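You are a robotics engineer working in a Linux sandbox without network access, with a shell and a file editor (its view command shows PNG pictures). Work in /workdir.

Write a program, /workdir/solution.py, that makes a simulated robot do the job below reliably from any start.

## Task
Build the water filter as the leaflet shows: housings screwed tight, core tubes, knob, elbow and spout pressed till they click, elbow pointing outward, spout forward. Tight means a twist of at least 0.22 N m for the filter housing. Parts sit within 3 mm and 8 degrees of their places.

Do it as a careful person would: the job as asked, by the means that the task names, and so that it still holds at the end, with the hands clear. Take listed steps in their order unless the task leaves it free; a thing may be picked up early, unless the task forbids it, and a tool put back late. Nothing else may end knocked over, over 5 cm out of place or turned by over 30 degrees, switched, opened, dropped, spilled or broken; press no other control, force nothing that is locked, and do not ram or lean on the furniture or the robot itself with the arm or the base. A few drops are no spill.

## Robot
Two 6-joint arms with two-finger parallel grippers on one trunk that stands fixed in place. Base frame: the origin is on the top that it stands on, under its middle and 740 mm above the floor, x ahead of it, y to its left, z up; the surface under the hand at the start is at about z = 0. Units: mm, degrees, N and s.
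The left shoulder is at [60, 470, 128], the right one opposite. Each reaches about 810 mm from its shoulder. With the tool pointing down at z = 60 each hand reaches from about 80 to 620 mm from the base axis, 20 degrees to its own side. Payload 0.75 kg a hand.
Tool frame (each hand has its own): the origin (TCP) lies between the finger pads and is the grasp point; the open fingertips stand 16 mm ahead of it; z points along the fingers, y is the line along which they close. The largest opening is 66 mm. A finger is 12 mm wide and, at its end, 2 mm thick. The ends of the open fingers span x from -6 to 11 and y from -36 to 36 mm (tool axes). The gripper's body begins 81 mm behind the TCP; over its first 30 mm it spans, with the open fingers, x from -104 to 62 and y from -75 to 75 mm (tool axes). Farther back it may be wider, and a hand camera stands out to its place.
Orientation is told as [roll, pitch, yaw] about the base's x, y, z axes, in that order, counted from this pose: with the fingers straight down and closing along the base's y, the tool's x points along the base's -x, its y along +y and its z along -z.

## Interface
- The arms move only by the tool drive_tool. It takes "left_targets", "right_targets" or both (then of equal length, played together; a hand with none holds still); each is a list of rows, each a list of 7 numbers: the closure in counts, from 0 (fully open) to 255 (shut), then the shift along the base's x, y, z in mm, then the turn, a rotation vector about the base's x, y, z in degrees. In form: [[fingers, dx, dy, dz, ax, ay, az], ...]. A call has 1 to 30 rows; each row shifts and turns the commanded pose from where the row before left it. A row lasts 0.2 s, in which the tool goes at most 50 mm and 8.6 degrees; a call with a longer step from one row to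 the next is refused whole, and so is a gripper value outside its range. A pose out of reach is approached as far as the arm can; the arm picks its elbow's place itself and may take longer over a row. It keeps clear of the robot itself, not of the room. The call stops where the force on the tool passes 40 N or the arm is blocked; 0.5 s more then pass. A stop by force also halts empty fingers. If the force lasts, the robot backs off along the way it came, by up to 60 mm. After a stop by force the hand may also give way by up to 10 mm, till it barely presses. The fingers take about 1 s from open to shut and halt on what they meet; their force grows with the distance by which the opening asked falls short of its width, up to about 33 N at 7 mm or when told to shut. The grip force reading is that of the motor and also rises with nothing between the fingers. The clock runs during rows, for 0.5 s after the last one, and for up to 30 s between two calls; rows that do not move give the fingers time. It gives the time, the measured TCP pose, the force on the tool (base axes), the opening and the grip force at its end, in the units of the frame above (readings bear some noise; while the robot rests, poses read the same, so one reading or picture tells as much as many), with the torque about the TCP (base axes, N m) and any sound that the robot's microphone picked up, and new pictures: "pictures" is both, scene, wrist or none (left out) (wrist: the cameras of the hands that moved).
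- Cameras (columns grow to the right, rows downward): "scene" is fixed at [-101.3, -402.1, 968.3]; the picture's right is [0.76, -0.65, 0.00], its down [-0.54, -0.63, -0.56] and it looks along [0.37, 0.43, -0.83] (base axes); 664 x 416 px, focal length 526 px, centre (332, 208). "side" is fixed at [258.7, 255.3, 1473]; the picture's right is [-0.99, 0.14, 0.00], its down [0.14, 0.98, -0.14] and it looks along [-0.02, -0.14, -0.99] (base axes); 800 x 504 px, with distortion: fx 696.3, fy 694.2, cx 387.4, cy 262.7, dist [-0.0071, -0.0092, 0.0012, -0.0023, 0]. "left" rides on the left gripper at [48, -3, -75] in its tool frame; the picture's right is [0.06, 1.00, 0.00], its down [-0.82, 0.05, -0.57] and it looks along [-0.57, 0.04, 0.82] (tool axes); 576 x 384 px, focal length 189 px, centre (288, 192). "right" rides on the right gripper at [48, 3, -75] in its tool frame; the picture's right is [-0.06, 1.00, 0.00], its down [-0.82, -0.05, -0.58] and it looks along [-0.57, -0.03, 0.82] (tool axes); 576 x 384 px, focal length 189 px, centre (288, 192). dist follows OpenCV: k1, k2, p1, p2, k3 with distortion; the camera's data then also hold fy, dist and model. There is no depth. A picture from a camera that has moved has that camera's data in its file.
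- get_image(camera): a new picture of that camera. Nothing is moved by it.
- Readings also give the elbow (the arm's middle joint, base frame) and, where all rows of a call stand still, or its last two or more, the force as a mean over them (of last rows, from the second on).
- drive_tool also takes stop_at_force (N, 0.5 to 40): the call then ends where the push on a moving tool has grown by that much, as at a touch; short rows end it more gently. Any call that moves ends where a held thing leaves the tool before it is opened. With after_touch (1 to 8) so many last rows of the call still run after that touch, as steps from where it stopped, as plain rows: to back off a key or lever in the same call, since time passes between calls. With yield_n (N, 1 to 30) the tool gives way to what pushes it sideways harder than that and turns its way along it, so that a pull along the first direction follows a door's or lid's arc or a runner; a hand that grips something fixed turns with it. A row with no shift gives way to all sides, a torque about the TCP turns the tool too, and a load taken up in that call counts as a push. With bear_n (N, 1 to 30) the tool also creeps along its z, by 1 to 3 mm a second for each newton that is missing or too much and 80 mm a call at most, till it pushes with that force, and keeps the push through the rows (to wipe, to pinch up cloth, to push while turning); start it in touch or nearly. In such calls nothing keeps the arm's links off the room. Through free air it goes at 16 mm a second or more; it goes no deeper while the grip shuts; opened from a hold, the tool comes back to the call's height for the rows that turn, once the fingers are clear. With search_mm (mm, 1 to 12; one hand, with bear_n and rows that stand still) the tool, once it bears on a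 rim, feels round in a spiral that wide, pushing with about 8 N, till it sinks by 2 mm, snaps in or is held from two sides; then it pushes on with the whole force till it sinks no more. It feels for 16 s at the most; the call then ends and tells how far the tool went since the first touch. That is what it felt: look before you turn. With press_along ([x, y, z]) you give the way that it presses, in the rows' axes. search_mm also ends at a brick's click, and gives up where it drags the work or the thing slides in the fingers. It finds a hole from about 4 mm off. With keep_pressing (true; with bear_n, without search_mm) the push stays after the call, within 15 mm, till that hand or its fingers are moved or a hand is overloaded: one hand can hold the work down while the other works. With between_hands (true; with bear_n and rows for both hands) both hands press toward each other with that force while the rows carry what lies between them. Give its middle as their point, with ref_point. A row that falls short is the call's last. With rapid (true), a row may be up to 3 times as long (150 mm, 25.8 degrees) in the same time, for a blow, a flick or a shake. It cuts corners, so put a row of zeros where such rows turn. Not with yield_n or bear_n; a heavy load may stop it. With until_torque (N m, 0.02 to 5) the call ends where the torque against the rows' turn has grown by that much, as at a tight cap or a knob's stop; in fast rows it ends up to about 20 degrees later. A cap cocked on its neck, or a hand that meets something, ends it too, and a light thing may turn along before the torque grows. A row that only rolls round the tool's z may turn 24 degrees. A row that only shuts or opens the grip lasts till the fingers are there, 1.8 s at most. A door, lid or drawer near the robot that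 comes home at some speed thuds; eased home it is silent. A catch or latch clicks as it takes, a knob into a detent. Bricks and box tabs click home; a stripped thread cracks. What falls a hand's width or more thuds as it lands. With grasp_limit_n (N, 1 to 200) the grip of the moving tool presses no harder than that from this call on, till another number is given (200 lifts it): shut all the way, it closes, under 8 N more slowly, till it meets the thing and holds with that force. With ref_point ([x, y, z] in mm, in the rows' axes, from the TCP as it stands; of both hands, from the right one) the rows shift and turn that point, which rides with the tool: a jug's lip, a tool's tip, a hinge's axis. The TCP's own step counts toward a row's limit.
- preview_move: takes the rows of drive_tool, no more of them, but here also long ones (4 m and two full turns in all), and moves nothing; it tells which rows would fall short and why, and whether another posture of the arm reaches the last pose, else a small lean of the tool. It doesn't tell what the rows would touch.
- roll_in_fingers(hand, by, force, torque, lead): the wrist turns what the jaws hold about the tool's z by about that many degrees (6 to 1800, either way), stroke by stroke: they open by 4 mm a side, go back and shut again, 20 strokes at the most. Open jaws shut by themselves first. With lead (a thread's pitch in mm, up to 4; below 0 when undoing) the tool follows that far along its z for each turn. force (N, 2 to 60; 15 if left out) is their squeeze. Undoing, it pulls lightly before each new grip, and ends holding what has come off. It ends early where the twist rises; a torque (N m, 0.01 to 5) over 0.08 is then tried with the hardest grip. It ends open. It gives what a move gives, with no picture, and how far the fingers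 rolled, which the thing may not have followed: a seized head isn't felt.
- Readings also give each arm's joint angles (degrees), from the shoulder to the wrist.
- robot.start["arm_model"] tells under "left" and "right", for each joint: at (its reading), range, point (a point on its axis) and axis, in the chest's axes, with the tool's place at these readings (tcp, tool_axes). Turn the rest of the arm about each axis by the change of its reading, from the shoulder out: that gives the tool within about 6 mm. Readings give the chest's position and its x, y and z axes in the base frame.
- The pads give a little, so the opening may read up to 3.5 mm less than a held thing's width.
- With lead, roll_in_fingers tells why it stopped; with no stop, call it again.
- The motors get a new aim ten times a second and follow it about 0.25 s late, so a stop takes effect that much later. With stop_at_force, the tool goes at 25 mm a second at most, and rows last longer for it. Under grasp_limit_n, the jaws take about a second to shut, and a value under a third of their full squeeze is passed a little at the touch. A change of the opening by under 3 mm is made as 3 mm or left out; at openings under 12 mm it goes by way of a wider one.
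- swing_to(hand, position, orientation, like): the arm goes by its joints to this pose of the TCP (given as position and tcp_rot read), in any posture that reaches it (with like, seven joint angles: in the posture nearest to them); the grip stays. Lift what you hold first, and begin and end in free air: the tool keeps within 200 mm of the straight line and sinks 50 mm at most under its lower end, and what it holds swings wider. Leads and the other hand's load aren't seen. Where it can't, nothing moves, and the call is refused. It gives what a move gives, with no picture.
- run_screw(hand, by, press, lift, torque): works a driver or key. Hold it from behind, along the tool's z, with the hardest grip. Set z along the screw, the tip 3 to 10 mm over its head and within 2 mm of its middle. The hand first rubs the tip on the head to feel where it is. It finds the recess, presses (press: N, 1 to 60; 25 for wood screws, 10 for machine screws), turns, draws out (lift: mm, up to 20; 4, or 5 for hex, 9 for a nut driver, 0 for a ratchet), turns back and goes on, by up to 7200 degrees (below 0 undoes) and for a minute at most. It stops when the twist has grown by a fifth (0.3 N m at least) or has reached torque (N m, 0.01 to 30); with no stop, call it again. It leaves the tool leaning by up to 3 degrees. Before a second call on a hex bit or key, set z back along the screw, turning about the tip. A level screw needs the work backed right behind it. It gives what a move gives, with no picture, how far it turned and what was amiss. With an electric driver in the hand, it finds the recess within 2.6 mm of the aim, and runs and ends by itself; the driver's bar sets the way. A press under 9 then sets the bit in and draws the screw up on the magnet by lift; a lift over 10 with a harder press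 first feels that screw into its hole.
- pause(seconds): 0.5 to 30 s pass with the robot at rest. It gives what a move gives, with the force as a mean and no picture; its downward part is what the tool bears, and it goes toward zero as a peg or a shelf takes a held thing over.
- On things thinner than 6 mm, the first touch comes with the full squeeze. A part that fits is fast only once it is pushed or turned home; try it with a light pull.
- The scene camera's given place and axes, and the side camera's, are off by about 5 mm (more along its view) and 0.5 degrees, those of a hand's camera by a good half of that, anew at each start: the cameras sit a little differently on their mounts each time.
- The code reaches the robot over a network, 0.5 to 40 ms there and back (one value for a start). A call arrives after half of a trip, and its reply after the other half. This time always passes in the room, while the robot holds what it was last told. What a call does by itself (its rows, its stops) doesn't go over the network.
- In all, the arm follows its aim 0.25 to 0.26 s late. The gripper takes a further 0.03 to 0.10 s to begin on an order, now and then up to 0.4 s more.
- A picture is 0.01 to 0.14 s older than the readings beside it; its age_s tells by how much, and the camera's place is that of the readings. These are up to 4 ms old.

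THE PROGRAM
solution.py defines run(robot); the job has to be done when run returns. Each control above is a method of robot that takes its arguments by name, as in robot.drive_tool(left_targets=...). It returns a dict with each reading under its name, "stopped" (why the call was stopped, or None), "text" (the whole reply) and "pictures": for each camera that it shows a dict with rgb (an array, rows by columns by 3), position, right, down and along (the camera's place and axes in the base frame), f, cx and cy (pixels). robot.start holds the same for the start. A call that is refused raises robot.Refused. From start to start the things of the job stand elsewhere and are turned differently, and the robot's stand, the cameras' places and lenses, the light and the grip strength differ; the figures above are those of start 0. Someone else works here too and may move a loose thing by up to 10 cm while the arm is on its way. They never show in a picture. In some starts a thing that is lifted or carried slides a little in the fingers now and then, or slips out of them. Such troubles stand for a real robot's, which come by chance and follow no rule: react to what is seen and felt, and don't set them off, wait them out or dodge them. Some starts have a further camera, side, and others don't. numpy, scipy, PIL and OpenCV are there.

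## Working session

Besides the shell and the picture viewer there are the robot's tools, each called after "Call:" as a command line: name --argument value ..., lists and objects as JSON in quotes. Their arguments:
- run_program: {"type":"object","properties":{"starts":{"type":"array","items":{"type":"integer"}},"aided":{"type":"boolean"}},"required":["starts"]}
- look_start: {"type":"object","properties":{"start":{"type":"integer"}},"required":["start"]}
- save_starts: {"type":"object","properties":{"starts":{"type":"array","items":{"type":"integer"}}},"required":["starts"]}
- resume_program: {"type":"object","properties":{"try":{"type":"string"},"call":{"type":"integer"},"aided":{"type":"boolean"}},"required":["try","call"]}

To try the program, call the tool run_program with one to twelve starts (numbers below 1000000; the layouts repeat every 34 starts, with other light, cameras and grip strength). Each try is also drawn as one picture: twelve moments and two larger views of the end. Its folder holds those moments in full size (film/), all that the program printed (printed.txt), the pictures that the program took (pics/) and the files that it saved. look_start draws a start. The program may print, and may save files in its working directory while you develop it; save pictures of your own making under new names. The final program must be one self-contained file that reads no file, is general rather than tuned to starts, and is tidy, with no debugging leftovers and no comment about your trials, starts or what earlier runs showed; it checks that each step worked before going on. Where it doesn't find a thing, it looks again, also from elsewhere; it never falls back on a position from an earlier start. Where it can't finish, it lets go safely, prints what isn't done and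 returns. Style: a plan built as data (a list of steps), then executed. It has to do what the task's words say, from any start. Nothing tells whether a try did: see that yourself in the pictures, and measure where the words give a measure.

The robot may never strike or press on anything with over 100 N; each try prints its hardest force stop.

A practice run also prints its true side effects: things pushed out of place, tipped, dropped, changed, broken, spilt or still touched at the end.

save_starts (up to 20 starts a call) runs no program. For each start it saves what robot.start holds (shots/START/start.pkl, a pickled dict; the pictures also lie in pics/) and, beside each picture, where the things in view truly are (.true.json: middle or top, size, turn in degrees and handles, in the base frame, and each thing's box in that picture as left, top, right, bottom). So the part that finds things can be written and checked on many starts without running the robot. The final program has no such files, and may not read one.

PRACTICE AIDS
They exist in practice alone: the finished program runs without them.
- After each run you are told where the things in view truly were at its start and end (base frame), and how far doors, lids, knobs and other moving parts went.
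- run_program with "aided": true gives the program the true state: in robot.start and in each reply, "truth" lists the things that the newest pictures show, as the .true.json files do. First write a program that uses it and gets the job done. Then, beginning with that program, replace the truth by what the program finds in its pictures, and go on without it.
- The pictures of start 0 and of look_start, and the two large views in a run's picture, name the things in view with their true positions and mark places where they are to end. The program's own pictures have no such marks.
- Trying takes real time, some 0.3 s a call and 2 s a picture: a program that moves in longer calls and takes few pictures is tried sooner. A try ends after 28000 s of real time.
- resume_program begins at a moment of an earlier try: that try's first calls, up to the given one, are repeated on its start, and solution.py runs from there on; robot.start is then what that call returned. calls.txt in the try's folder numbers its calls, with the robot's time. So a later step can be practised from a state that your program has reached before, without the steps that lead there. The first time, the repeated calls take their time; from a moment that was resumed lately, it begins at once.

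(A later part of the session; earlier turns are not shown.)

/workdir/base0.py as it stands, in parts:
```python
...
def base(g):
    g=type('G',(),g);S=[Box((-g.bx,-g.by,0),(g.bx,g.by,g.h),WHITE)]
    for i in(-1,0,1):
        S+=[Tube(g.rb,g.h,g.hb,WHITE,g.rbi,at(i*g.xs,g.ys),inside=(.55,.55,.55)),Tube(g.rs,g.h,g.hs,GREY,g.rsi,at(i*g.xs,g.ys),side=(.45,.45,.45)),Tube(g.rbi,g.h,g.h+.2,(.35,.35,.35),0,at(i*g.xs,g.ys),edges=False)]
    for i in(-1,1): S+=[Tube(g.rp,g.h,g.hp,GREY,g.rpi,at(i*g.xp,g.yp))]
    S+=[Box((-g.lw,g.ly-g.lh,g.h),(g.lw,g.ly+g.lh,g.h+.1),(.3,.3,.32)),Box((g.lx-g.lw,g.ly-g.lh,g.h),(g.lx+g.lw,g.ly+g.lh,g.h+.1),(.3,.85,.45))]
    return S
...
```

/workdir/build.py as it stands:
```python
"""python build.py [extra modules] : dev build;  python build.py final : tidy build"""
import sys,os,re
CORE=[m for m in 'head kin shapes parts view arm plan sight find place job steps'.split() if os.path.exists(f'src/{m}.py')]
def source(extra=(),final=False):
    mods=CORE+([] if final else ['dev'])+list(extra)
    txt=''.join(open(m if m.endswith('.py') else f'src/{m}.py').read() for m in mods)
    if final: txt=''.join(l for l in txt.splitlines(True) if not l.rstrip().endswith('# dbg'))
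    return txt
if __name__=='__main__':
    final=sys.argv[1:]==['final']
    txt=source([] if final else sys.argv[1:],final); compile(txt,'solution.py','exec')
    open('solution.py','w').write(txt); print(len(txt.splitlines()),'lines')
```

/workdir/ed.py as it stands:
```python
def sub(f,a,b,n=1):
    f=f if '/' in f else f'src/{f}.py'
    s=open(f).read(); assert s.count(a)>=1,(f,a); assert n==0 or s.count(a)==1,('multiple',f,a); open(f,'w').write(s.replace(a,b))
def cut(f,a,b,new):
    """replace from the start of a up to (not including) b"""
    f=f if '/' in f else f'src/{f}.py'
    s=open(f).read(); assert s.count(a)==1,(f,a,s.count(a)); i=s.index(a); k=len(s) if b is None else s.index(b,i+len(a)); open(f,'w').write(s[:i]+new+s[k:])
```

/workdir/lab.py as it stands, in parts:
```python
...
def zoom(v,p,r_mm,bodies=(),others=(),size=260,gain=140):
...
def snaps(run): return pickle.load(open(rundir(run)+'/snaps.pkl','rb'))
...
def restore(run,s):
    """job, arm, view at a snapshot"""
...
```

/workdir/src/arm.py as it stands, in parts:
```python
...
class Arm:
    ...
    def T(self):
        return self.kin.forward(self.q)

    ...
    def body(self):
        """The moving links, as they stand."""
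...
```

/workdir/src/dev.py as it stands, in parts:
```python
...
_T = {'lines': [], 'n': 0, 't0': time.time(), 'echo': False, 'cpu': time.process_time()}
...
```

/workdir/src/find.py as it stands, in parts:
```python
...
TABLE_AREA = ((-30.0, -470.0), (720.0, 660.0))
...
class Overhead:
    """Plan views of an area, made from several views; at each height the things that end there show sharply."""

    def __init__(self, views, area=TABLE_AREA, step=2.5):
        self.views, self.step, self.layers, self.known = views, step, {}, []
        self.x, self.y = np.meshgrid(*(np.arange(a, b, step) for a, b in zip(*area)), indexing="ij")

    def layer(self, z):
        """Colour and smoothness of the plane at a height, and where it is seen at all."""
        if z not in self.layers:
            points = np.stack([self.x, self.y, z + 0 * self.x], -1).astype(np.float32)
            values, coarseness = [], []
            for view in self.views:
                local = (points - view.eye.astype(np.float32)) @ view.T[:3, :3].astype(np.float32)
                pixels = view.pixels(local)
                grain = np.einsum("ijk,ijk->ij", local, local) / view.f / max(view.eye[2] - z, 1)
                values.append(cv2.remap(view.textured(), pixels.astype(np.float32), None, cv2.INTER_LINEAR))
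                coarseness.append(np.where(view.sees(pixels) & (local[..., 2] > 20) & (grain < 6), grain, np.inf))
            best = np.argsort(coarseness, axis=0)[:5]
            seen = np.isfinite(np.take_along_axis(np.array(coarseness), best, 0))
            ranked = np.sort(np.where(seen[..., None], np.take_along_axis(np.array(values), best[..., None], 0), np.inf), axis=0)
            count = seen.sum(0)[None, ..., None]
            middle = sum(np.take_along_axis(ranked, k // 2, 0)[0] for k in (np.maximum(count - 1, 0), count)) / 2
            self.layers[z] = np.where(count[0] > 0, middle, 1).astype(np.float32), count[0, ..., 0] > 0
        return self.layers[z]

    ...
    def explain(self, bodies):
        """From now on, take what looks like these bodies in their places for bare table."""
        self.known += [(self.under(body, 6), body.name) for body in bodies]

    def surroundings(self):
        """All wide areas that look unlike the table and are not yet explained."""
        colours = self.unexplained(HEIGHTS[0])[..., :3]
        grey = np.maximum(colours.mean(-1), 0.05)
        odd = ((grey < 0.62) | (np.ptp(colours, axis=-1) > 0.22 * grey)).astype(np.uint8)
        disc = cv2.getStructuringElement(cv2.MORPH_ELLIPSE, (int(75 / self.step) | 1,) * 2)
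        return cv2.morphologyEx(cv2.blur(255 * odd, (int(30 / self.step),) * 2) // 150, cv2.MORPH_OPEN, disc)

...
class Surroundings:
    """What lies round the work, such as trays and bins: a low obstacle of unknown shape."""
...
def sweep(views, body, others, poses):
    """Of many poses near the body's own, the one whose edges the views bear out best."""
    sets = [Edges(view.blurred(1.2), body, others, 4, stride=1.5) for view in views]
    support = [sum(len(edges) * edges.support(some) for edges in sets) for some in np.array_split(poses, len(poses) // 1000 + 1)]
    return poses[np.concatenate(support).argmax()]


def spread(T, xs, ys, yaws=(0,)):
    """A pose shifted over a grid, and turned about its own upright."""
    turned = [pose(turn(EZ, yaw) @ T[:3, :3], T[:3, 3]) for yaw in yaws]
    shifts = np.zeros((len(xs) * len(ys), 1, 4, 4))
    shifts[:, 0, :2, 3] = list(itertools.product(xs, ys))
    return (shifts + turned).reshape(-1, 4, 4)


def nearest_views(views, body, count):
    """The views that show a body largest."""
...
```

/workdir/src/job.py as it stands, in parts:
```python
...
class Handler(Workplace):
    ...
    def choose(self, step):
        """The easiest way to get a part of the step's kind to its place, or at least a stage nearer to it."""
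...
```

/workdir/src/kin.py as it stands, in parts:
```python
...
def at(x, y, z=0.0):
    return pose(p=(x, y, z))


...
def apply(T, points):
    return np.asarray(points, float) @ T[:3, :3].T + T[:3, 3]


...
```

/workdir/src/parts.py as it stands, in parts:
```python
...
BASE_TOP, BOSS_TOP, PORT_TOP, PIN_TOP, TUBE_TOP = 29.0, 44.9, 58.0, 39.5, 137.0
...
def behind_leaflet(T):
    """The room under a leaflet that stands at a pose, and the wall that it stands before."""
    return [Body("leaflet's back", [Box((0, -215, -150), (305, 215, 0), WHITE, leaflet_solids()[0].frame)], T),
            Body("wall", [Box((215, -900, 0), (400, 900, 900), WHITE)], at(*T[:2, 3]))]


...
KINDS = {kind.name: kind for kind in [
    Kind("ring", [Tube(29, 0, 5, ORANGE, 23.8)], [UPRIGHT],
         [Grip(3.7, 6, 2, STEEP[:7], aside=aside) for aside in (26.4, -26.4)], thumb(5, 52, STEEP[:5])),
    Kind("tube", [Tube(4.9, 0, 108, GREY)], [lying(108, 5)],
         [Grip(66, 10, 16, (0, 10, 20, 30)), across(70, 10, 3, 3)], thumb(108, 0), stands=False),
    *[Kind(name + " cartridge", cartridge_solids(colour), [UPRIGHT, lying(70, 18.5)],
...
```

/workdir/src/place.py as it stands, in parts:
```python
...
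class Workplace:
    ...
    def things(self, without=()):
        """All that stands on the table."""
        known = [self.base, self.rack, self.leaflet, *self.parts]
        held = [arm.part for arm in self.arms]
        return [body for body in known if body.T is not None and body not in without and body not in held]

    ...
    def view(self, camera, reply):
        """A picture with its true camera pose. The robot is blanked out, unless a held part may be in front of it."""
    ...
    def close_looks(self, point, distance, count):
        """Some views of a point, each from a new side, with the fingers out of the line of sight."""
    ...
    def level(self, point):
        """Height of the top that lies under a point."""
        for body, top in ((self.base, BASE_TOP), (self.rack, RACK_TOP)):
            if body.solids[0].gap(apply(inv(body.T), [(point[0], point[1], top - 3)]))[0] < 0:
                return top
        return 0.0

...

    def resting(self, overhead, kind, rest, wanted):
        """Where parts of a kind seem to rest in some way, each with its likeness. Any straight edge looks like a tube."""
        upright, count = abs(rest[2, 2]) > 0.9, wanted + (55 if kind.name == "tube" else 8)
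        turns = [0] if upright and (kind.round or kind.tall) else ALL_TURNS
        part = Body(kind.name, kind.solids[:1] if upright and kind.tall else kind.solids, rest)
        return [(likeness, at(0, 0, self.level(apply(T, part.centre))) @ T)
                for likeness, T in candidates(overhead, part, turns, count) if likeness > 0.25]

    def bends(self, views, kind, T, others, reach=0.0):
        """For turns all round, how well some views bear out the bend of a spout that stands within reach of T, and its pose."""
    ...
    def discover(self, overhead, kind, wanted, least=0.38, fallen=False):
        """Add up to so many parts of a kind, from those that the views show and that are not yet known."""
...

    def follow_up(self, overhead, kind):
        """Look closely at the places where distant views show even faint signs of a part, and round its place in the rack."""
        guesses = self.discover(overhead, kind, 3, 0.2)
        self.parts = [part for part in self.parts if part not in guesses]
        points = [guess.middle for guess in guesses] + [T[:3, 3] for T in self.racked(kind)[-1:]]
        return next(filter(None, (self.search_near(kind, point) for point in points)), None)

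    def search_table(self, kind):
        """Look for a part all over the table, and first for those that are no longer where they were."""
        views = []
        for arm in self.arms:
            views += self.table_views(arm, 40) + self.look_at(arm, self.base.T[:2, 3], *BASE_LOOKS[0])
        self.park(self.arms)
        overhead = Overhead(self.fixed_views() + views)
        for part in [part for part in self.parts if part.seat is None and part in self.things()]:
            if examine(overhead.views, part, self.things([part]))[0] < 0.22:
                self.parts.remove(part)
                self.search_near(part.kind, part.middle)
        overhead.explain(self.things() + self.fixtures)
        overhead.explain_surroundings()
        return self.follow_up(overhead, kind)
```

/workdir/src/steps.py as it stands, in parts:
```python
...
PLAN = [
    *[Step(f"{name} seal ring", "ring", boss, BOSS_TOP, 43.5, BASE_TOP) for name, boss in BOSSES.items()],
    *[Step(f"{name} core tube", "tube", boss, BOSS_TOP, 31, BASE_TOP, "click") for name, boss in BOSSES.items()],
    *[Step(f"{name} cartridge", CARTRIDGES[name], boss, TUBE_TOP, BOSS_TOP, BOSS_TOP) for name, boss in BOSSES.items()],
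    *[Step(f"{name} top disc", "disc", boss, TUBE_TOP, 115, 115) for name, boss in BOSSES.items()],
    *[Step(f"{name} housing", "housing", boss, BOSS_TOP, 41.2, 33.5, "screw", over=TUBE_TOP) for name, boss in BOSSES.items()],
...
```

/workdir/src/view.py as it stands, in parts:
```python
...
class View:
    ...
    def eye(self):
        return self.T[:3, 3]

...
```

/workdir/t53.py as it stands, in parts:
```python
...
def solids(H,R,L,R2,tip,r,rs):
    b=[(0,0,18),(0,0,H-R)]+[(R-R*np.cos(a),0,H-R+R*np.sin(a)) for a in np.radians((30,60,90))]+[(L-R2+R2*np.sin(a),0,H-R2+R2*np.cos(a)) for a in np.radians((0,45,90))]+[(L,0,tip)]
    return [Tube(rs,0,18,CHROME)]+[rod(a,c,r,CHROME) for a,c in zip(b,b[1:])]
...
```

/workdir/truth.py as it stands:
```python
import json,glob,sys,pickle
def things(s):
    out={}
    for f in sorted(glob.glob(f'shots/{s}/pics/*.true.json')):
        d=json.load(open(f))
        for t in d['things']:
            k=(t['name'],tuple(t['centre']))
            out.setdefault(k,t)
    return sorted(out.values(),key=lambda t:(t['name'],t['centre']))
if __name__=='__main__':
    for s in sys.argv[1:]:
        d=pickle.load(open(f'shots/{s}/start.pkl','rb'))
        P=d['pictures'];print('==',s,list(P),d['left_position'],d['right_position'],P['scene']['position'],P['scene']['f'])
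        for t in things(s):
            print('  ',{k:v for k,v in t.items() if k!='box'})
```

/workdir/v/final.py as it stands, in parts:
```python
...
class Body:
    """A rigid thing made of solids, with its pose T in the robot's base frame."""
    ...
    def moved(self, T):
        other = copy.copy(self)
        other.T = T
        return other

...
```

```bash
cd /workdir && cat > e3.py <<'E'
from ed import *
sub('find','''    """Plan views of an area, made from several views; at each height the things that end there show sharply."""

    def __init__(self, views, area=TABLE_AREA, step=2.5):
        self.views, self.step, self.layers, self.known = views, step, {}, []
''','''    """Plan views of an area, made from several views; at each height over a floor the things that end there show sharply."""

    def __init__(self, views, area=TABLE_AREA, step=2.5, floor=0.0):
        self.views, self.step, self.floor, self.layers, self.known = views, step, floor, {}, []
''')
sub('find','''[self.x, self.y, z + 0 * self.x]''','''[self.x, self.y, self.floor + z + 0 * self.x]''')
sub('find','''max(view.eye[2] - z, 1)''','''max(view.eye[2] - self.floor - z, 1)''')
sub('place','''        part = Body(kind.name, kind.solids[:1] if upright and kind.tall else kind.solids, rest)
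        return [(likeness, at(0, 0, self.level(apply(T, part.centre))) @ T)
''','''        part = Body(kind.name, kind.solids[:1] if upright and kind.tall else kind.solids, rest)
        if upright and overhead.floor:
            return [(0.55, T) for T in self.standing_on_base(overhead.views, part)]
        return [(likeness, at(0, 0, overhead.floor or self.level(apply(T, part.centre))) @ T)
''')
sub('place','''    def resting(self, overhead, kind, rest, wanted):''','''    def standing_on_base(self, views, body):
        """For each patch of the base's top, where a body would most likely stand on it, to judge by its edges."""
        shifts = np.arange(-30, 31, 3.0)
        for x, y in itertools.product(range(-135, 136, 54), (-28, 28)):
            guess = body.moved(self.base.T @ at(x, y, BASE_TOP))
            near = nearest_views(views, guess, 3)
            if near:
                yield sweep(near, guess, self.things(), spread(guess.T, shifts, shifts))

    def resting(self, overhead, kind, rest, wanted):''')
sub('place','''    def follow_up(self, overhead, kind):''','''    def search_base(self, kind):
        """Look for a part that has come to rest on the base."""
        middle = self.base.T[:2, 3]
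        views = list(self.close_looks(middle, 300, 5))
        overhead = Overhead(views, (middle - 230, middle + 230), floor=BASE_TOP)
        overhead.explain(self.things([self.base]))
        return next(iter(self.discover(overhead, kind, 1, 0.5, fallen=True)), None)

    def follow_up(self, overhead, kind):''')
sub('place','''        return self.follow_up(overhead, kind)''','''        return self.follow_up(overhead, kind) or kind.name in self.missed and self.search_base(kind)''')
E
python e3.py
cat > t106.py <<'E'
exec(open('lab.py').read())
s,n0,name=sys.argv[1],int(sys.argv[2]),sys.argv[3]
run='041_start'+s
S=[x for x in snaps(run) if x['tag']=='near' and x['n']>n0][:5]
V=[restore(run,x)[2] for x in S]
j=restore(run,S[-1])[0];j.missed={name}
o=Overhead(V,step=5);j.surroundings=[Surroundings(o),*behind_leaflet(j.leaflet.T)];j.surroundings[0].distance[:]=500
j.close_looks=lambda *a: V
t=time.time();p=j.search_base(KINDS[name])
print(s,n0,name,'%.0fs'%(time.time()-t),*[l[3:130] for l in _T['lines']],sep='\n   ')
if p:
    try: j.choose([x for x in PLAN if x.kind==name][-1]);print('   ',_T['lines'][-1][:120])
    except Failure as e: print('   ',e)
cv2.imwrite(f'v/c_{s}_{n0}.png',np.hstack([zoom(v,p.middle if p else (*S[0]['point'][:2],20),130,[p] if p else [],size=200) for v in V[:3]]))
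E
nproc; rm -f v/c_*; for a in "102 438 spout" "106 556 spout" "111 528 spout" "112 622 spout" "113 471 spout" "107 195 housing" "108 106 housing" "111 220 housing" "112 59 housing" "113 57 housing" "105 286 housing" "106 285 housing"; do echo $a; done | xargs -P 6 -L1 sh -c 'OMP_NUM_THREADS=1 python t106.py $0 $1 $2 > v/o_$0_$1.txt 2>&1'; cat v/o_1*_*.txt
```

```text
2
102
   438
   spout
   13s
    leaning 0.43 [  0.04   0.99  -0.15 261.5    2.16  48.76]
    leaning 0.52 [   0.63   -0.41   -0.66  114.78 -146.33   97.46]
    discover spout [] [0.46 0.42 0.33 0.32 0.3  0.28 0.28 0.26]
105
   286
   housing
   12s
    leaning 0.43 [ -0.84   0.46   0.29 517.6   81.07  55.15]
    leaning 0.25 [  0.08  -0.31   0.95 322.99 109.57  33.91]
    discover housing [] [0.33 0.28 0.24 0.23 0.23 0.23 0.22 0.19]
106
   285
   housing
   4s
    leaning 0.27 [  0.28   0.02   0.96 270.18 104.3   33.89]
    leaning 0.29 [ -0.47   0.86  -0.2  447.86 149.36  73.05]
    discover housing [] [0.27 0.23 0.2  0.19 0.17 0.17 0.16 0.16]
106
   556
   spout
   18s
    leaning 0.46 [ -0.27  -0.96   0.03 266.57  32.68  39.03]
    leaning 0.47 [  0.25   0.93  -0.27 272.87  77.45  63.45]
    discover spout [] [0.37 0.36 0.36 0.33 0.32 0.31 0.29 0.29]
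107
   195
   housing
   15s
    leaning 0.37 [  0.07   0.07   1.   274.39 -99.27  30.52]
    leaning 0.32 [   0.38    0.92   -0.11  462.75 -263.65   78.74]
    discover housing [(0.52, 276, -97, 88)] [0.52 0.27 0.23 0.22 0.2  0.19 0.17 0.17]
    [0] choose mineral housing right 0.00 110 0 10 [276.35 -97.27  29.33] None
108
   106
   housing
   15s
    leaning 0.42 [  0.16   0.01   0.99 186.26 -93.68  30.82]
    leaning 0.51 [  0.27  -0.95  -0.18 438.47  47.54  74.86]
    discover housing [(0.58, 193, -93, 88)] [0.58 0.54 0.45 0.41 0.32 0.26 0.24 0.23]
    [0] choose mineral housing right 0.24 110 10 5 [192.62 -92.83  29.05] None
111
   220
   housing
   15s
    leaning 0.40 [  0.12   0.     0.99 219.99  80.57  30.32]
    leaning 0.46 [ -0.52   0.69   0.5  499.35  42.88  52.07]
    discover housing [(0.52, 226, 80, 87)] [0.52 0.36 0.33 0.3  0.28 0.26 0.19 0.18]
    [0] choose mineral housing right 0.65 110 20 11 [226.04  79.4   28.58] None
111
   528
   spout
   16s
    discover spout [] [0.45 0.38 0.38 0.33 0.28 0.25 0.24 0.23]
112
   59
   housing
   15s
    leaning 0.37 [ -0.09  -0.08   0.99 281.83 165.48  32.04]
    leaning 0.23 [  0.97   0.23   0.02 327.29 -85.25  60.04]
    discover housing [(0.52, 278, 164, 88)] [0.52 0.47 0.47 0.27 0.19 0.18 0.17 0.17]
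    [0] choose mineral housing left 0.17 110 10 2 [278.03 163.84  29.01] None
112
   622
   spout
   14s
    leaning 0.55 [  0.85  -0.24  -0.47 334.68 270.04  98.78]
    discover spout [] [0.45 0.38 0.33 0.33 0.31 0.31 0.24 0.23]
113
   471
   spout
   30s
    discover spout [] [0.45 0.45 0.39 0.36 0.36 0.27 0.25 0.23]
113
   57
   housing
   16s
    leaning 0.40 [  0.13  -0.01   0.99 277.73 102.21  29.66]
    leaning 0.29 [  0.99   0.17   0.04 112.69 -45.43  51.05]
    discover housing [(0.6, 283, 101, 87)] [0.6  0.3  0.26 0.24 0.22 0.22 0.22 0.21]
    [0] choose mineral housing left 1.13 110 20 2 [283.69 100.82  28.46] None
```

```bash
cd /workdir && awk '/^\[622\] DROPPED/,/LOST/' runs/041_start112/trace.txt | grep -v resync | cut -c1-150 | head -42; echo; awk '/^\[285\] DROPPED/,/LOST/' runs/041_start106/trace.txt | grep -v resync | cut -c1-150 | head -30
```

```text
[622] DROPPED spout [259.79 -50.13  84.14]
[626] leaning 0.39 [  -0.81   -0.58    0.1   362.8  -149.     10.21]
[626] discover spout [] [0.29 0.26 0.23 0.22 0.22 0.22 0.21 0.18]
[628] leaning 0.78 [  -0.65   -0.75   -0.14  309.76 -107.14   20.41]
[628] discover spout [] [0.68 0.27 0.24 0.23 0.2  0.2  0.17 0.17]
[629] leaning 0.50 [  -0.62   -0.75   -0.25  307.31 -104.93   33.21]
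[629] leaning 0.32 [   0.7    -0.69   -0.16  364.09 -142.48   25.93]
[629] discover spout [] [0.4  0.24 0.22 0.22 0.2  0.18 0.16 0.16]
[630] leaning 0.36 [   0.72   -0.62   -0.31  365.16 -150.6    41.5 ]
[630] leaning 0.60 [  -0.68   -0.73   -0.11  315.24 -104.17   18.86]
[630] discover spout [] [0.5  0.26 0.26 0.24 0.24 0.22 0.18 0.15]
[631] base 343 385 [ 0.38 -0.28 -0.24  0.04 -0.2   0.33]
[631] FITTED spout 0.31 [-2.06  0.7  -1.13 -0.71  1.47 -1.45] [0.31 0.26]
[632] base 695 729 [-0.17 -0.14 -0.21 -0.21  0.04 -0.2 ]
[632] FITTED spout 0.36 [ 3.97 -2.39 -3.5   0.71 -3.22  1.07] [0.36 0.16]
[633] base 650 689 [ 0.63  0.77  0.58  0.03 -0.58  0.06]
[633] FITTED spout 0.24 [-0.45 -0.59  6.04  0.25 -0.43  0.16] [0.22 0.24]
[651] leaning 0.63 [ -0.44   0.03   0.9  457.48 302.69   0.56]
[651] discover strainer [] [0.32 0.32 0.29]
[653] leaning 0.66 [ -0.52   0.04   0.86 458.87 302.93  -0.5 ]
[653] discover strainer [] [0.35 0.34 0.33]
[654] leaning 0.66 [  0.96   0.03   0.27 447.2  303.29   5.54]
[654] discover strainer [] [0.38 0.35 0.33]
[655] leaning 0.64 [  0.94   0.07   0.34 447.44 303.     4.48]
[655] discover strainer [] [0.32 0.32 0.26]
[657] leaning 0.69 [  0.11   0.18   0.98 491.82 232.8    1.61]
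[657] discover valve [(0.67, 493, 234, 8)] [0.67 0.59]
[659] discover disc [(0.85, 431, -76, 2)] [0.85]
[659] discover spout [(0.34, 284, -152, 12), (0.24, 401, 235, 57)] [0.34 0.24 0.16 0.16 0.15 0.14 0.13 0.13]
[662] leaning 0.50 [   0.9    -0.42   -0.14  231.87 -271.71   23.76]
[662] leaning 0.39 [  -0.84   -0.5    -0.19  359.05 -164.79   30.92]
[662] discover spout [] [0.45 0.4  0.29 0.25 0.22 0.2  0.2  0.16]
[664] leaning 0.70 [  -0.66   -0.74   -0.12  312.09 -105.68   18.74]
[664] leaning 0.37 [  -1.     -0.01   -0.02  355.07 -309.46    9.13]
[664] discover spout [] [0.6  0.29 0.27 0.22 0.21 0.21 0.21 0.2 ]
[665] leaning 0.40 [   0.97   -0.11   -0.21  331.59 -300.13   28.33]
[665] leaning 0.35 [  -0.9    -0.17   -0.4   374.71 -295.37   41.77]
[665] discover spout [] [0.51 0.3  0.25 0.2  0.19 0.18 0.15 0.14]
[666] leaning 0.39 [   0.48    0.84   -0.25  247.85 -197.16   26.73]
[666] leaning 0.40 [   0.97   -0.11   -0.21  331.59 -300.13   28.33]
[666] discover spout [] [0.53 0.3  0.29 0.2  0.2  0.19 0.18 0.14]
[669] discover spout [] [0.15 0.12 0.12 0.11 0.11 0.11 0.08 0.07]

[285] DROPPED carbon housing [261.04  -7.84 152.09]
[288] leaning 0.35 [ -0.28  -0.14   0.95 475.32 147.31   8.02]
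[288] discover housing [] [0.25 0.23 0.14 0.12 0.1  0.1  0.08 0.08]
[289] leaning 0.42 [  -0.     -0.96    0.28  470.43 -152.     39.7 ]
[289] leaning 0.35 [ -0.28  -0.14   0.95 475.32 147.31   8.02]
[289] discover housing [] [0.32 0.31 0.25 0.23 0.19 0.15 0.13 0.12]
[290] leaning 0.42 [  -0.     -0.96    0.28  470.43 -152.     39.7 ]
[290] leaning 0.35 [ -0.28  -0.14   0.95 475.32 147.31   8.02]
[290] discover housing [] [0.32 0.31 0.25 0.23 0.17 0.13 0.12 0.12]
[291] leaning 0.00 [  0.31   0.92   0.24  55.63 -66.21  27.35]
[291] leaning 0.42 [  -0.     -0.96    0.28  470.43 -152.     39.7 ]
[291] discover housing [(0.48, 74, -12, 28)] [0.48 0.32 0.31 0.23 0.21 0.15 0.12 0.12]
[291] choose carbon housing left 11.69 92 -45 12 [ 55.63 -68.06  28.32] [  0.   0.   1. 135. 135.   0.]
[293] confirm housing 0.52 [ 1.61  0.7   0.86  0.32 -0.1   0.44] [0.52 0.51] 
[294] TROUBLE carbon housing a pose was out of reach
[297] choose carbon housing left 11.65 92 45 0 [ 57.66 -67.5   28.32] [   0.    0.    1.  240. -195.    0.]
[299] confirm housing 0.48 [-0.06 -0.91 -1.15  0.24 -0.07  0.32] [0.48 0.47 0.39] 
[300] TROUBLE carbon housing a pose was out of reach
[303] choose carbon housing left 15.54 92 -45 12 [ 57.91 -68.5   28.32] [  0.   0.   1. 135. 135.   0.]
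[305] leaning 0.38 [   0.06    1.      0.05 -106.09 -167.37   31.68]
[305] leaning 0.47 [  0.29   0.96   0.02  56.64 -75.52  31.55]
[305] discover housing [] [0.37 0.29 0.28 0.22 0.09 0.06 0.06 0.05]
[306] leaning 0.66 [-0.29 -0.96 -0.02 91.51 41.37 30.71]
[306] leaning 0.38 [   0.07    1.      0.05 -106.01 -167.24   31.76]
[306] discover housing [] [0.38 0.37 0.33 0.28 0.1  0.09 0.06 0.05]
[307] leaning 0.67 [-0.3  -0.96 -0.02 91.13 41.07 30.2 ]
[307] leaning 0.38 [   0.07    1.      0.05 -106.01 -167.24   31.76]
[307] discover housing [] [0.39 0.37 0.34 0.28 0.1  0.09 0.06 0.06]
[308] leaning 0.66 [-0.3  -0.95 -0.01 91.6  40.84 29.53]
[308] discover housing [] [0.39 0.34 0.11 0.1  0.1  0.08 0.06 0.05]
```

```bash
cd /workdir && cp -r src old/src_042 && python build.py final && python lint.py && wc solution.py && awk '{ if (length($0)>130) print FILENAME": "FNR": "length($0) }' solution.py && diff -rq src old/src_040; diff -r old/src_040 src
```

```text
2584 lines
unused def run 2574
unused arg outline eye 223
unused arg gap within 1335
lines 2584 >120: 58 >130: 0 >140: 0 max 130
2472             print(f"The {step.what} does not show clearly in its place, but it is nowhere else.")
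2582         print(f"Stopped: {trouble}. Not done: {', '.join(step.what for step in to_do)}.")
  2584  16827 135247 solution.py
Files src/find.py and old/src_040/find.py differ
Files src/place.py and old/src_040/place.py differ
diff -r old/src_040/find.py src/find.py
15c15
<     """Plan views of an area, made from several views; at each height the things that end there show sharply."""
---
>     """Plan views of an area, made from several views; at each height over a floor the things that end there show sharply."""
17,18c17,18
<     def __init__(self, views, area=TABLE_AREA, step=2.5):
<         self.views, self.step, self.layers, self.known = views, step, {}, []
---
>     def __init__(self, views, area=TABLE_AREA, step=2.5, floor=0.0):
>         self.views, self.step, self.floor, self.layers, self.known = views, step, floor, {}, []
24c24
<             points = np.stack([self.x, self.y, z + 0 * self.x], -1).astype(np.float32)
---
>             points = np.stack([self.x, self.y, self.floor + z + 0 * self.x], -1).astype(np.float32)
29c29
<                 grain = np.einsum("ijk,ijk->ij", local, local) / view.f / max(view.eye[2] - z, 1)
---
>                 grain = np.einsum("ijk,ijk->ij", local, local) / view.f / max(view.eye[2] - self.floor - z, 1)
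diff -r old/src_040/place.py src/place.py
238a239,247
>     def standing_on_base(self, views, body):
>         """For each patch of the base's top, where a body would most likely stand on it, to judge by its edges."""
>         shifts = np.arange(-30, 31, 3.0)
>         for x, y in itertools.product(range(-135, 136, 54), (-28, 28)):
>             guess = body.moved(self.base.T @ at(x, y, BASE_TOP))
>             near = nearest_views(views, guess, 3)
>             if near:
>                 yield sweep(near, guess, self.things(), spread(guess.T, shifts, shifts))
> 
244c253,255
<         return [(likeness, at(0, 0, self.level(apply(T, part.centre))) @ T)
---
>         if upright and overhead.floor:
>             return [(0.55, T) for T in self.standing_on_base(overhead.views, part)]
>         return [(likeness, at(0, 0, overhead.floor or self.level(apply(T, part.centre))) @ T)
370a382,389
>     def search_base(self, kind):
>         """Look for a part that has come to rest on the base."""
>         middle = self.base.T[:2, 3]
>         views = list(self.close_looks(middle, 300, 5))
>         overhead = Overhead(views, (middle - 230, middle + 230), floor=BASE_TOP)
>         overhead.explain(self.things([self.base]))
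>         return next(iter(self.discover(overhead, kind, 1, 0.5, fallen=True)), None)
> 
391c410
<         return self.follow_up(overhead, kind)
---
>         return self.follow_up(overhead, kind) or kind.name in self.missed and self.search_base(kind)
```

```bash
cd /workdir && grep -n "search_table\|self.missed\|search_base" solution.py && sed -n 235,440p src/place.py
```

```text
1488:        self.white, self.chance, self.missed = {}, np.random.default_rng(0), set()
1685:            credit = min(credit, 0.9 if part.name in self.missed else 0.6)
1832:    def search_base(self, kind):
1847:    def search_table(self, kind):
1860:        return self.follow_up(overhead, kind) or kind.name in self.missed and self.search_base(kind)
1917:        if not self.loose(kind.name) and not self.search_table(kind):
1919:            self.missed.add(kind.name)
2465:        found = self.search_near(part.kind, part.T[:3, 3]) or self.search_table(part.kind)
    def racked(self, kind):
        """Where the rack holds parts of a kind."""
        return [self.rack.T @ at(*place) for place in RACK_PLACES.get(kind.name, [])]

    def standing_on_base(self, views, body):
        """For each patch of the base's top, where a body would most likely stand on it, to judge by its edges."""
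        shifts = np.arange(-30, 31, 3.0)
        for x, y in itertools.product(range(-135, 136, 54), (-28, 28)):
            guess = body.moved(self.base.T @ at(x, y, BASE_TOP))
            near = nearest_views(views, guess, 3)
            if near:
                yield sweep(near, guess, self.things(), spread(guess.T, shifts, shifts))

    def resting(self, overhead, kind, rest, wanted):
        """Where parts of a kind seem to rest in some way, each with its likeness. Any straight edge looks like a tube."""
        upright, count = abs(rest[2, 2]) > 0.9, wanted + (55 if kind.name == "tube" else 8)
        turns = [0] if upright and (kind.round or kind.tall) else ALL_TURNS
        part = Body(kind.name, kind.solids[:1] if upright and kind.tall else kind.solids, rest)
        if upright and overhead.floor:
            return [(0.55, T) for T in self.standing_on_base(overhead.views, part)]
        return [(likeness, at(0, 0, overhead.floor or self.level(apply(T, part.centre))) @ T)
                for likeness, T in candidates(overhead, part, turns, count) if likeness > 0.25]

    def bends(self, views, kind, T, others, reach=0.0):
        """For turns all round, how well some views bear out the bend of a spout that stands within reach of T, and its pose."""
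        bend, others = Body(kind.name, kind.solids[2:]), others + [Body(kind.name, kind.solids[:2], T)]
        guesses, shifts = [T @ spun(yaw) for yaw in range(0, 360, 10)], np.arange(-reach, reach + 0.1, 1.5)
        if reach:
            guesses = [sweep(views, bend.moved(guess), others, spread(guess, shifts, shifts, (-3, 0, 3))) for guess in guesses]
        return [examine(views, bend.moved(guess), others, (2, 2, 0.5, 0.2, 0.2, 6)) for guess in guesses]

    def weigh_standing(self, views, kind, guess):
        """How well some views bear out a standing spout, by its stem and then by its bend, and its pose."""
        stem, shifts = Body(kind.name, kind.solids[:2], guess), np.arange(-6, 6.1, 1.5)
        near = nearest_views(views, stem, 4)
        if near:
            stem.T = sweep(near, stem, self.things(), spread(guess, shifts, shifts))
        score, T = examine(near, stem, self.things(), (4, 4, 0.7, 0.3, 0.3, 0.02))
        if score < 0.4:
            return score / 2, T
        above, turned = max(self.bends(views, kind, T, self.things()), key=lambda option: option[0])
        return (score + above) / 2, at(*T[:2, 3], guess[2, 3]) @ spun(heading(turned[:3, 0]))

    def weigh(self, views, kind, likeness, guess):
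        """How well some views bear out a guessed part, and its refined pose."""
        if is_shiny(kind.solids[0]):
            if guess[2, 2] > 0.9:
                score, T = self.weigh_standing(views, kind, guess)
            else:
                score, T = examine(views, Part(kind, guess), self.things(), (6, 6, 0.7, 0.5, 0.5, 8))
            return score + 0.8 * np.clip(likeness - 0.55, -0.1, 0.15), T
        tried = [examine(views, Part(kind, guess), self.things())]
        if not kind.round and 0.18 < tried[0][0] < 0.6:
            tried += [examine(views, Part(kind, guess @ spun(yaw)), self.things()) for yaw in range(30, 360, 30)]
        if kind.lid and tried[0][0] > 0.18:
            shifts = (0, -7, 7) if abs(guess[2, 2]) < 0.9 else (0,)
            guesses = [tried[0][1] @ end @ at(0, 0, shift) for end in (UPRIGHT, upturned(kind.lid)) for shift in shifts]
            tried += [examine(views, Part(kind, other), self.things()) for other in guesses[1:]]
        return max(tried, key=lambda option: option[0])

    def leaning(self, views, kind, flat):
        """The same for a part that may lean on something, from its pose as if it did not."""
        part, tried = Part(kind, flat), []
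        for way, lean in itertools.product(TURNS[::3, :3, 0], (15, 35)):
            guess = nudged(flat, np.r_[0, 0, 0, lean * way], part.centre)
            guess = at(0, 0, lowest(part, flat) - lowest(part, guess)) @ guess
            tried.append(examine(views, part.moved(guess), self.things(), (5, 5, 3, 8, 8, 6), (6, 4, 2.5, 2)))
        score, T = max(tried, key=lambda option: option[0])
        trace("leaning", score, T[:3, 2:].T.ravel())  # dbg
        return score - 0.1, at(0, 0, max(-lowest(part, T), 0)) @ T

    def best_apart(self, kind, tried, least):
        """The best of some scored poses, as parts that are not in each other's way or in that of known ones."""
        found = []
        for score, T in sorted(tried, key=lambda option: -option[0]):
            part = Part(kind, T)
            rivals = [other for other in self.parts if other in self.things()] + [other for _, other in found]
            if score > least and not any(overlap(part, rival) for rival in rivals):
                found.append((score, part))
        return found

    def discover(self, overhead, kind, wanted, least=0.38, fallen=False):
        """Add up to so many parts of a kind, from those that the views show and that are not yet known."""
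        tried = []

        def note(score, T):
            tried.append((score * self.credit(overhead.views, Part(kind, T)), T))

        def enough(score):
            return len(self.best_apart(kind, tried, score)) >= wanted

        for rest in [None] + kind.rests:
            guesses = [(0.55, T) for T in self.racked(kind)] if rest is None else self.resting(overhead, kind, rest, wanted)
            for likeness, guess in guesses:
                if not enough(0.62):
                    score, T = self.weigh(overhead.views, kind, likeness, guess)
                    note(score * (1.35 if rest is None and kind.round else 1), T)
            if enough(0.38 if rest is None and not fallen else 0.62):
                break
        for score, part in self.best_apart(kind, tried, 0.15)[:2] if fallen else ():
            if score < 0.72 and not (kind.tall and part.T[2, 2] > 0.9):
                note(*self.leaning(overhead.views, kind, part.T))
        found = self.best_apart(kind, tried, least)
        trace("discover", kind.name, [(round(float(a), 2), *p.middle.round().astype(int).tolist()) for a, p in found[:5]], np.sort([a for a, _ in tried])[::-1][:8])  # dbg
        parts = [part for _, part in found[:wanted]]
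        self.parts += parts
        overhead.explain(parts)
        return parts

    def find_parts(self, views, needed):
        overhead = Overhead(views)
        overhead.explain(self.things() + self.fixtures)
        self.surroundings = [Surroundings(overhead), *behind_leaflet(self.leaflet.T)]
        overhead.explain_surroundings()
        for name in SEARCH_ORDER:
            if is_shiny(KINDS[name].solids[0]):
                self.follow_up(overhead, KINDS[name])
            else:
                self.discover(overhead, KINDS[name], needed.count(name))

    def see_turn(self, part):
        """The pose of the standing spout, with the turn that its bend shows from above; None if that does not show."""
        views = []
        for view in self.close_looks(apply(part.T, (15, 0, 115)), 175, 3):
            views.append(view)
            keep("turn", self, view.arm, part=self.parts.index(part))  # dbg
            tried = self.bends(views, part.kind, part.T, self.things([part]), 6.0)
            score, T = max(tried, key=lambda option: option[0])
            rival = max(other for other, U in tried if angle(U[:3, 0], T[:3, 0]) > 30)
            trace("see_turn", score, rival, wrap(heading(T[:3, 0]) - heading(part.T[:3, 0])), difference(T, part.T, (20, 0, 110))[:3])  # dbg
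            if score > (max(0.35, rival + 0.05) if angle(T[:3, 0], part.T[:3, 0]) < 30 else max(0.42, rival + 0.14)):
                return at(*part.T[:3, 3]) @ spun(heading(T[:3, 0]))
        return None

    def search_near(self, kind, point):
        """Look for a part within about a hand's length of a point."""
        views = []
        for view in self.close_looks(point[:2], 270, 5):
            views.append(view)
            keep("near", self, view.arm, kind=kind.name, point=point)  # dbg
            if len(views) > 1:
                overhead = Overhead(views, (point[:2] - 200, point[:2] + 200))
                overhead.explain(self.things() + self.fixtures)
                for part in self.discover(overhead, kind, 1, 0.55 if len(views) < 4 else 0.42, fallen=True):
                    return part
        return None

    def search_base(self, kind):
        """Look for a part that has come to rest on the base."""
        middle = self.base.T[:2, 3]
        views = list(self.close_looks(middle, 300, 5))
        overhead = Overhead(views, (middle - 230, middle + 230), floor=BASE_TOP)
        overhead.explain(self.things([self.base]))
        return next(iter(self.discover(overhead, kind, 1, 0.5, fallen=True)), None)

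    def follow_up(self, overhead, kind):
        """Look closely at the places where distant views show even faint signs of a part, and round its place in the rack."""
        guesses = self.discover(overhead, kind, 3, 0.2)
        self.parts = [part for part in self.parts if part not in guesses]
        points = [guess.middle for guess in guesses] + [T[:3, 3] for T in self.racked(kind)[-1:]]
        return next(filter(None, (self.search_near(kind, point) for point in points)), None)

    def search_table(self, kind):
        """Look for a part all over the table, and first for those that are no longer where they were."""
        views = []
        for arm in self.arms:
            views += self.table_views(arm, 40) + self.look_at(arm, self.base.T[:2, 3], *BASE_LOOKS[0])
        self.park(self.arms)
        overhead = Overhead(self.fixed_views() + views)
        for part in [part for part in self.parts if part.seat is None and part in self.things()]:
            if examine(overhead.views, part, self.things([part]))[0] < 0.22:
                self.parts.remove(part)
                self.search_near(part.kind, part.middle)
        overhead.explain(self.things() + self.fixtures)
        overhead.explain_surroundings()
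        return self.follow_up(overhead, kind) or kind.name in self.missed and self.search_base(kind)
```

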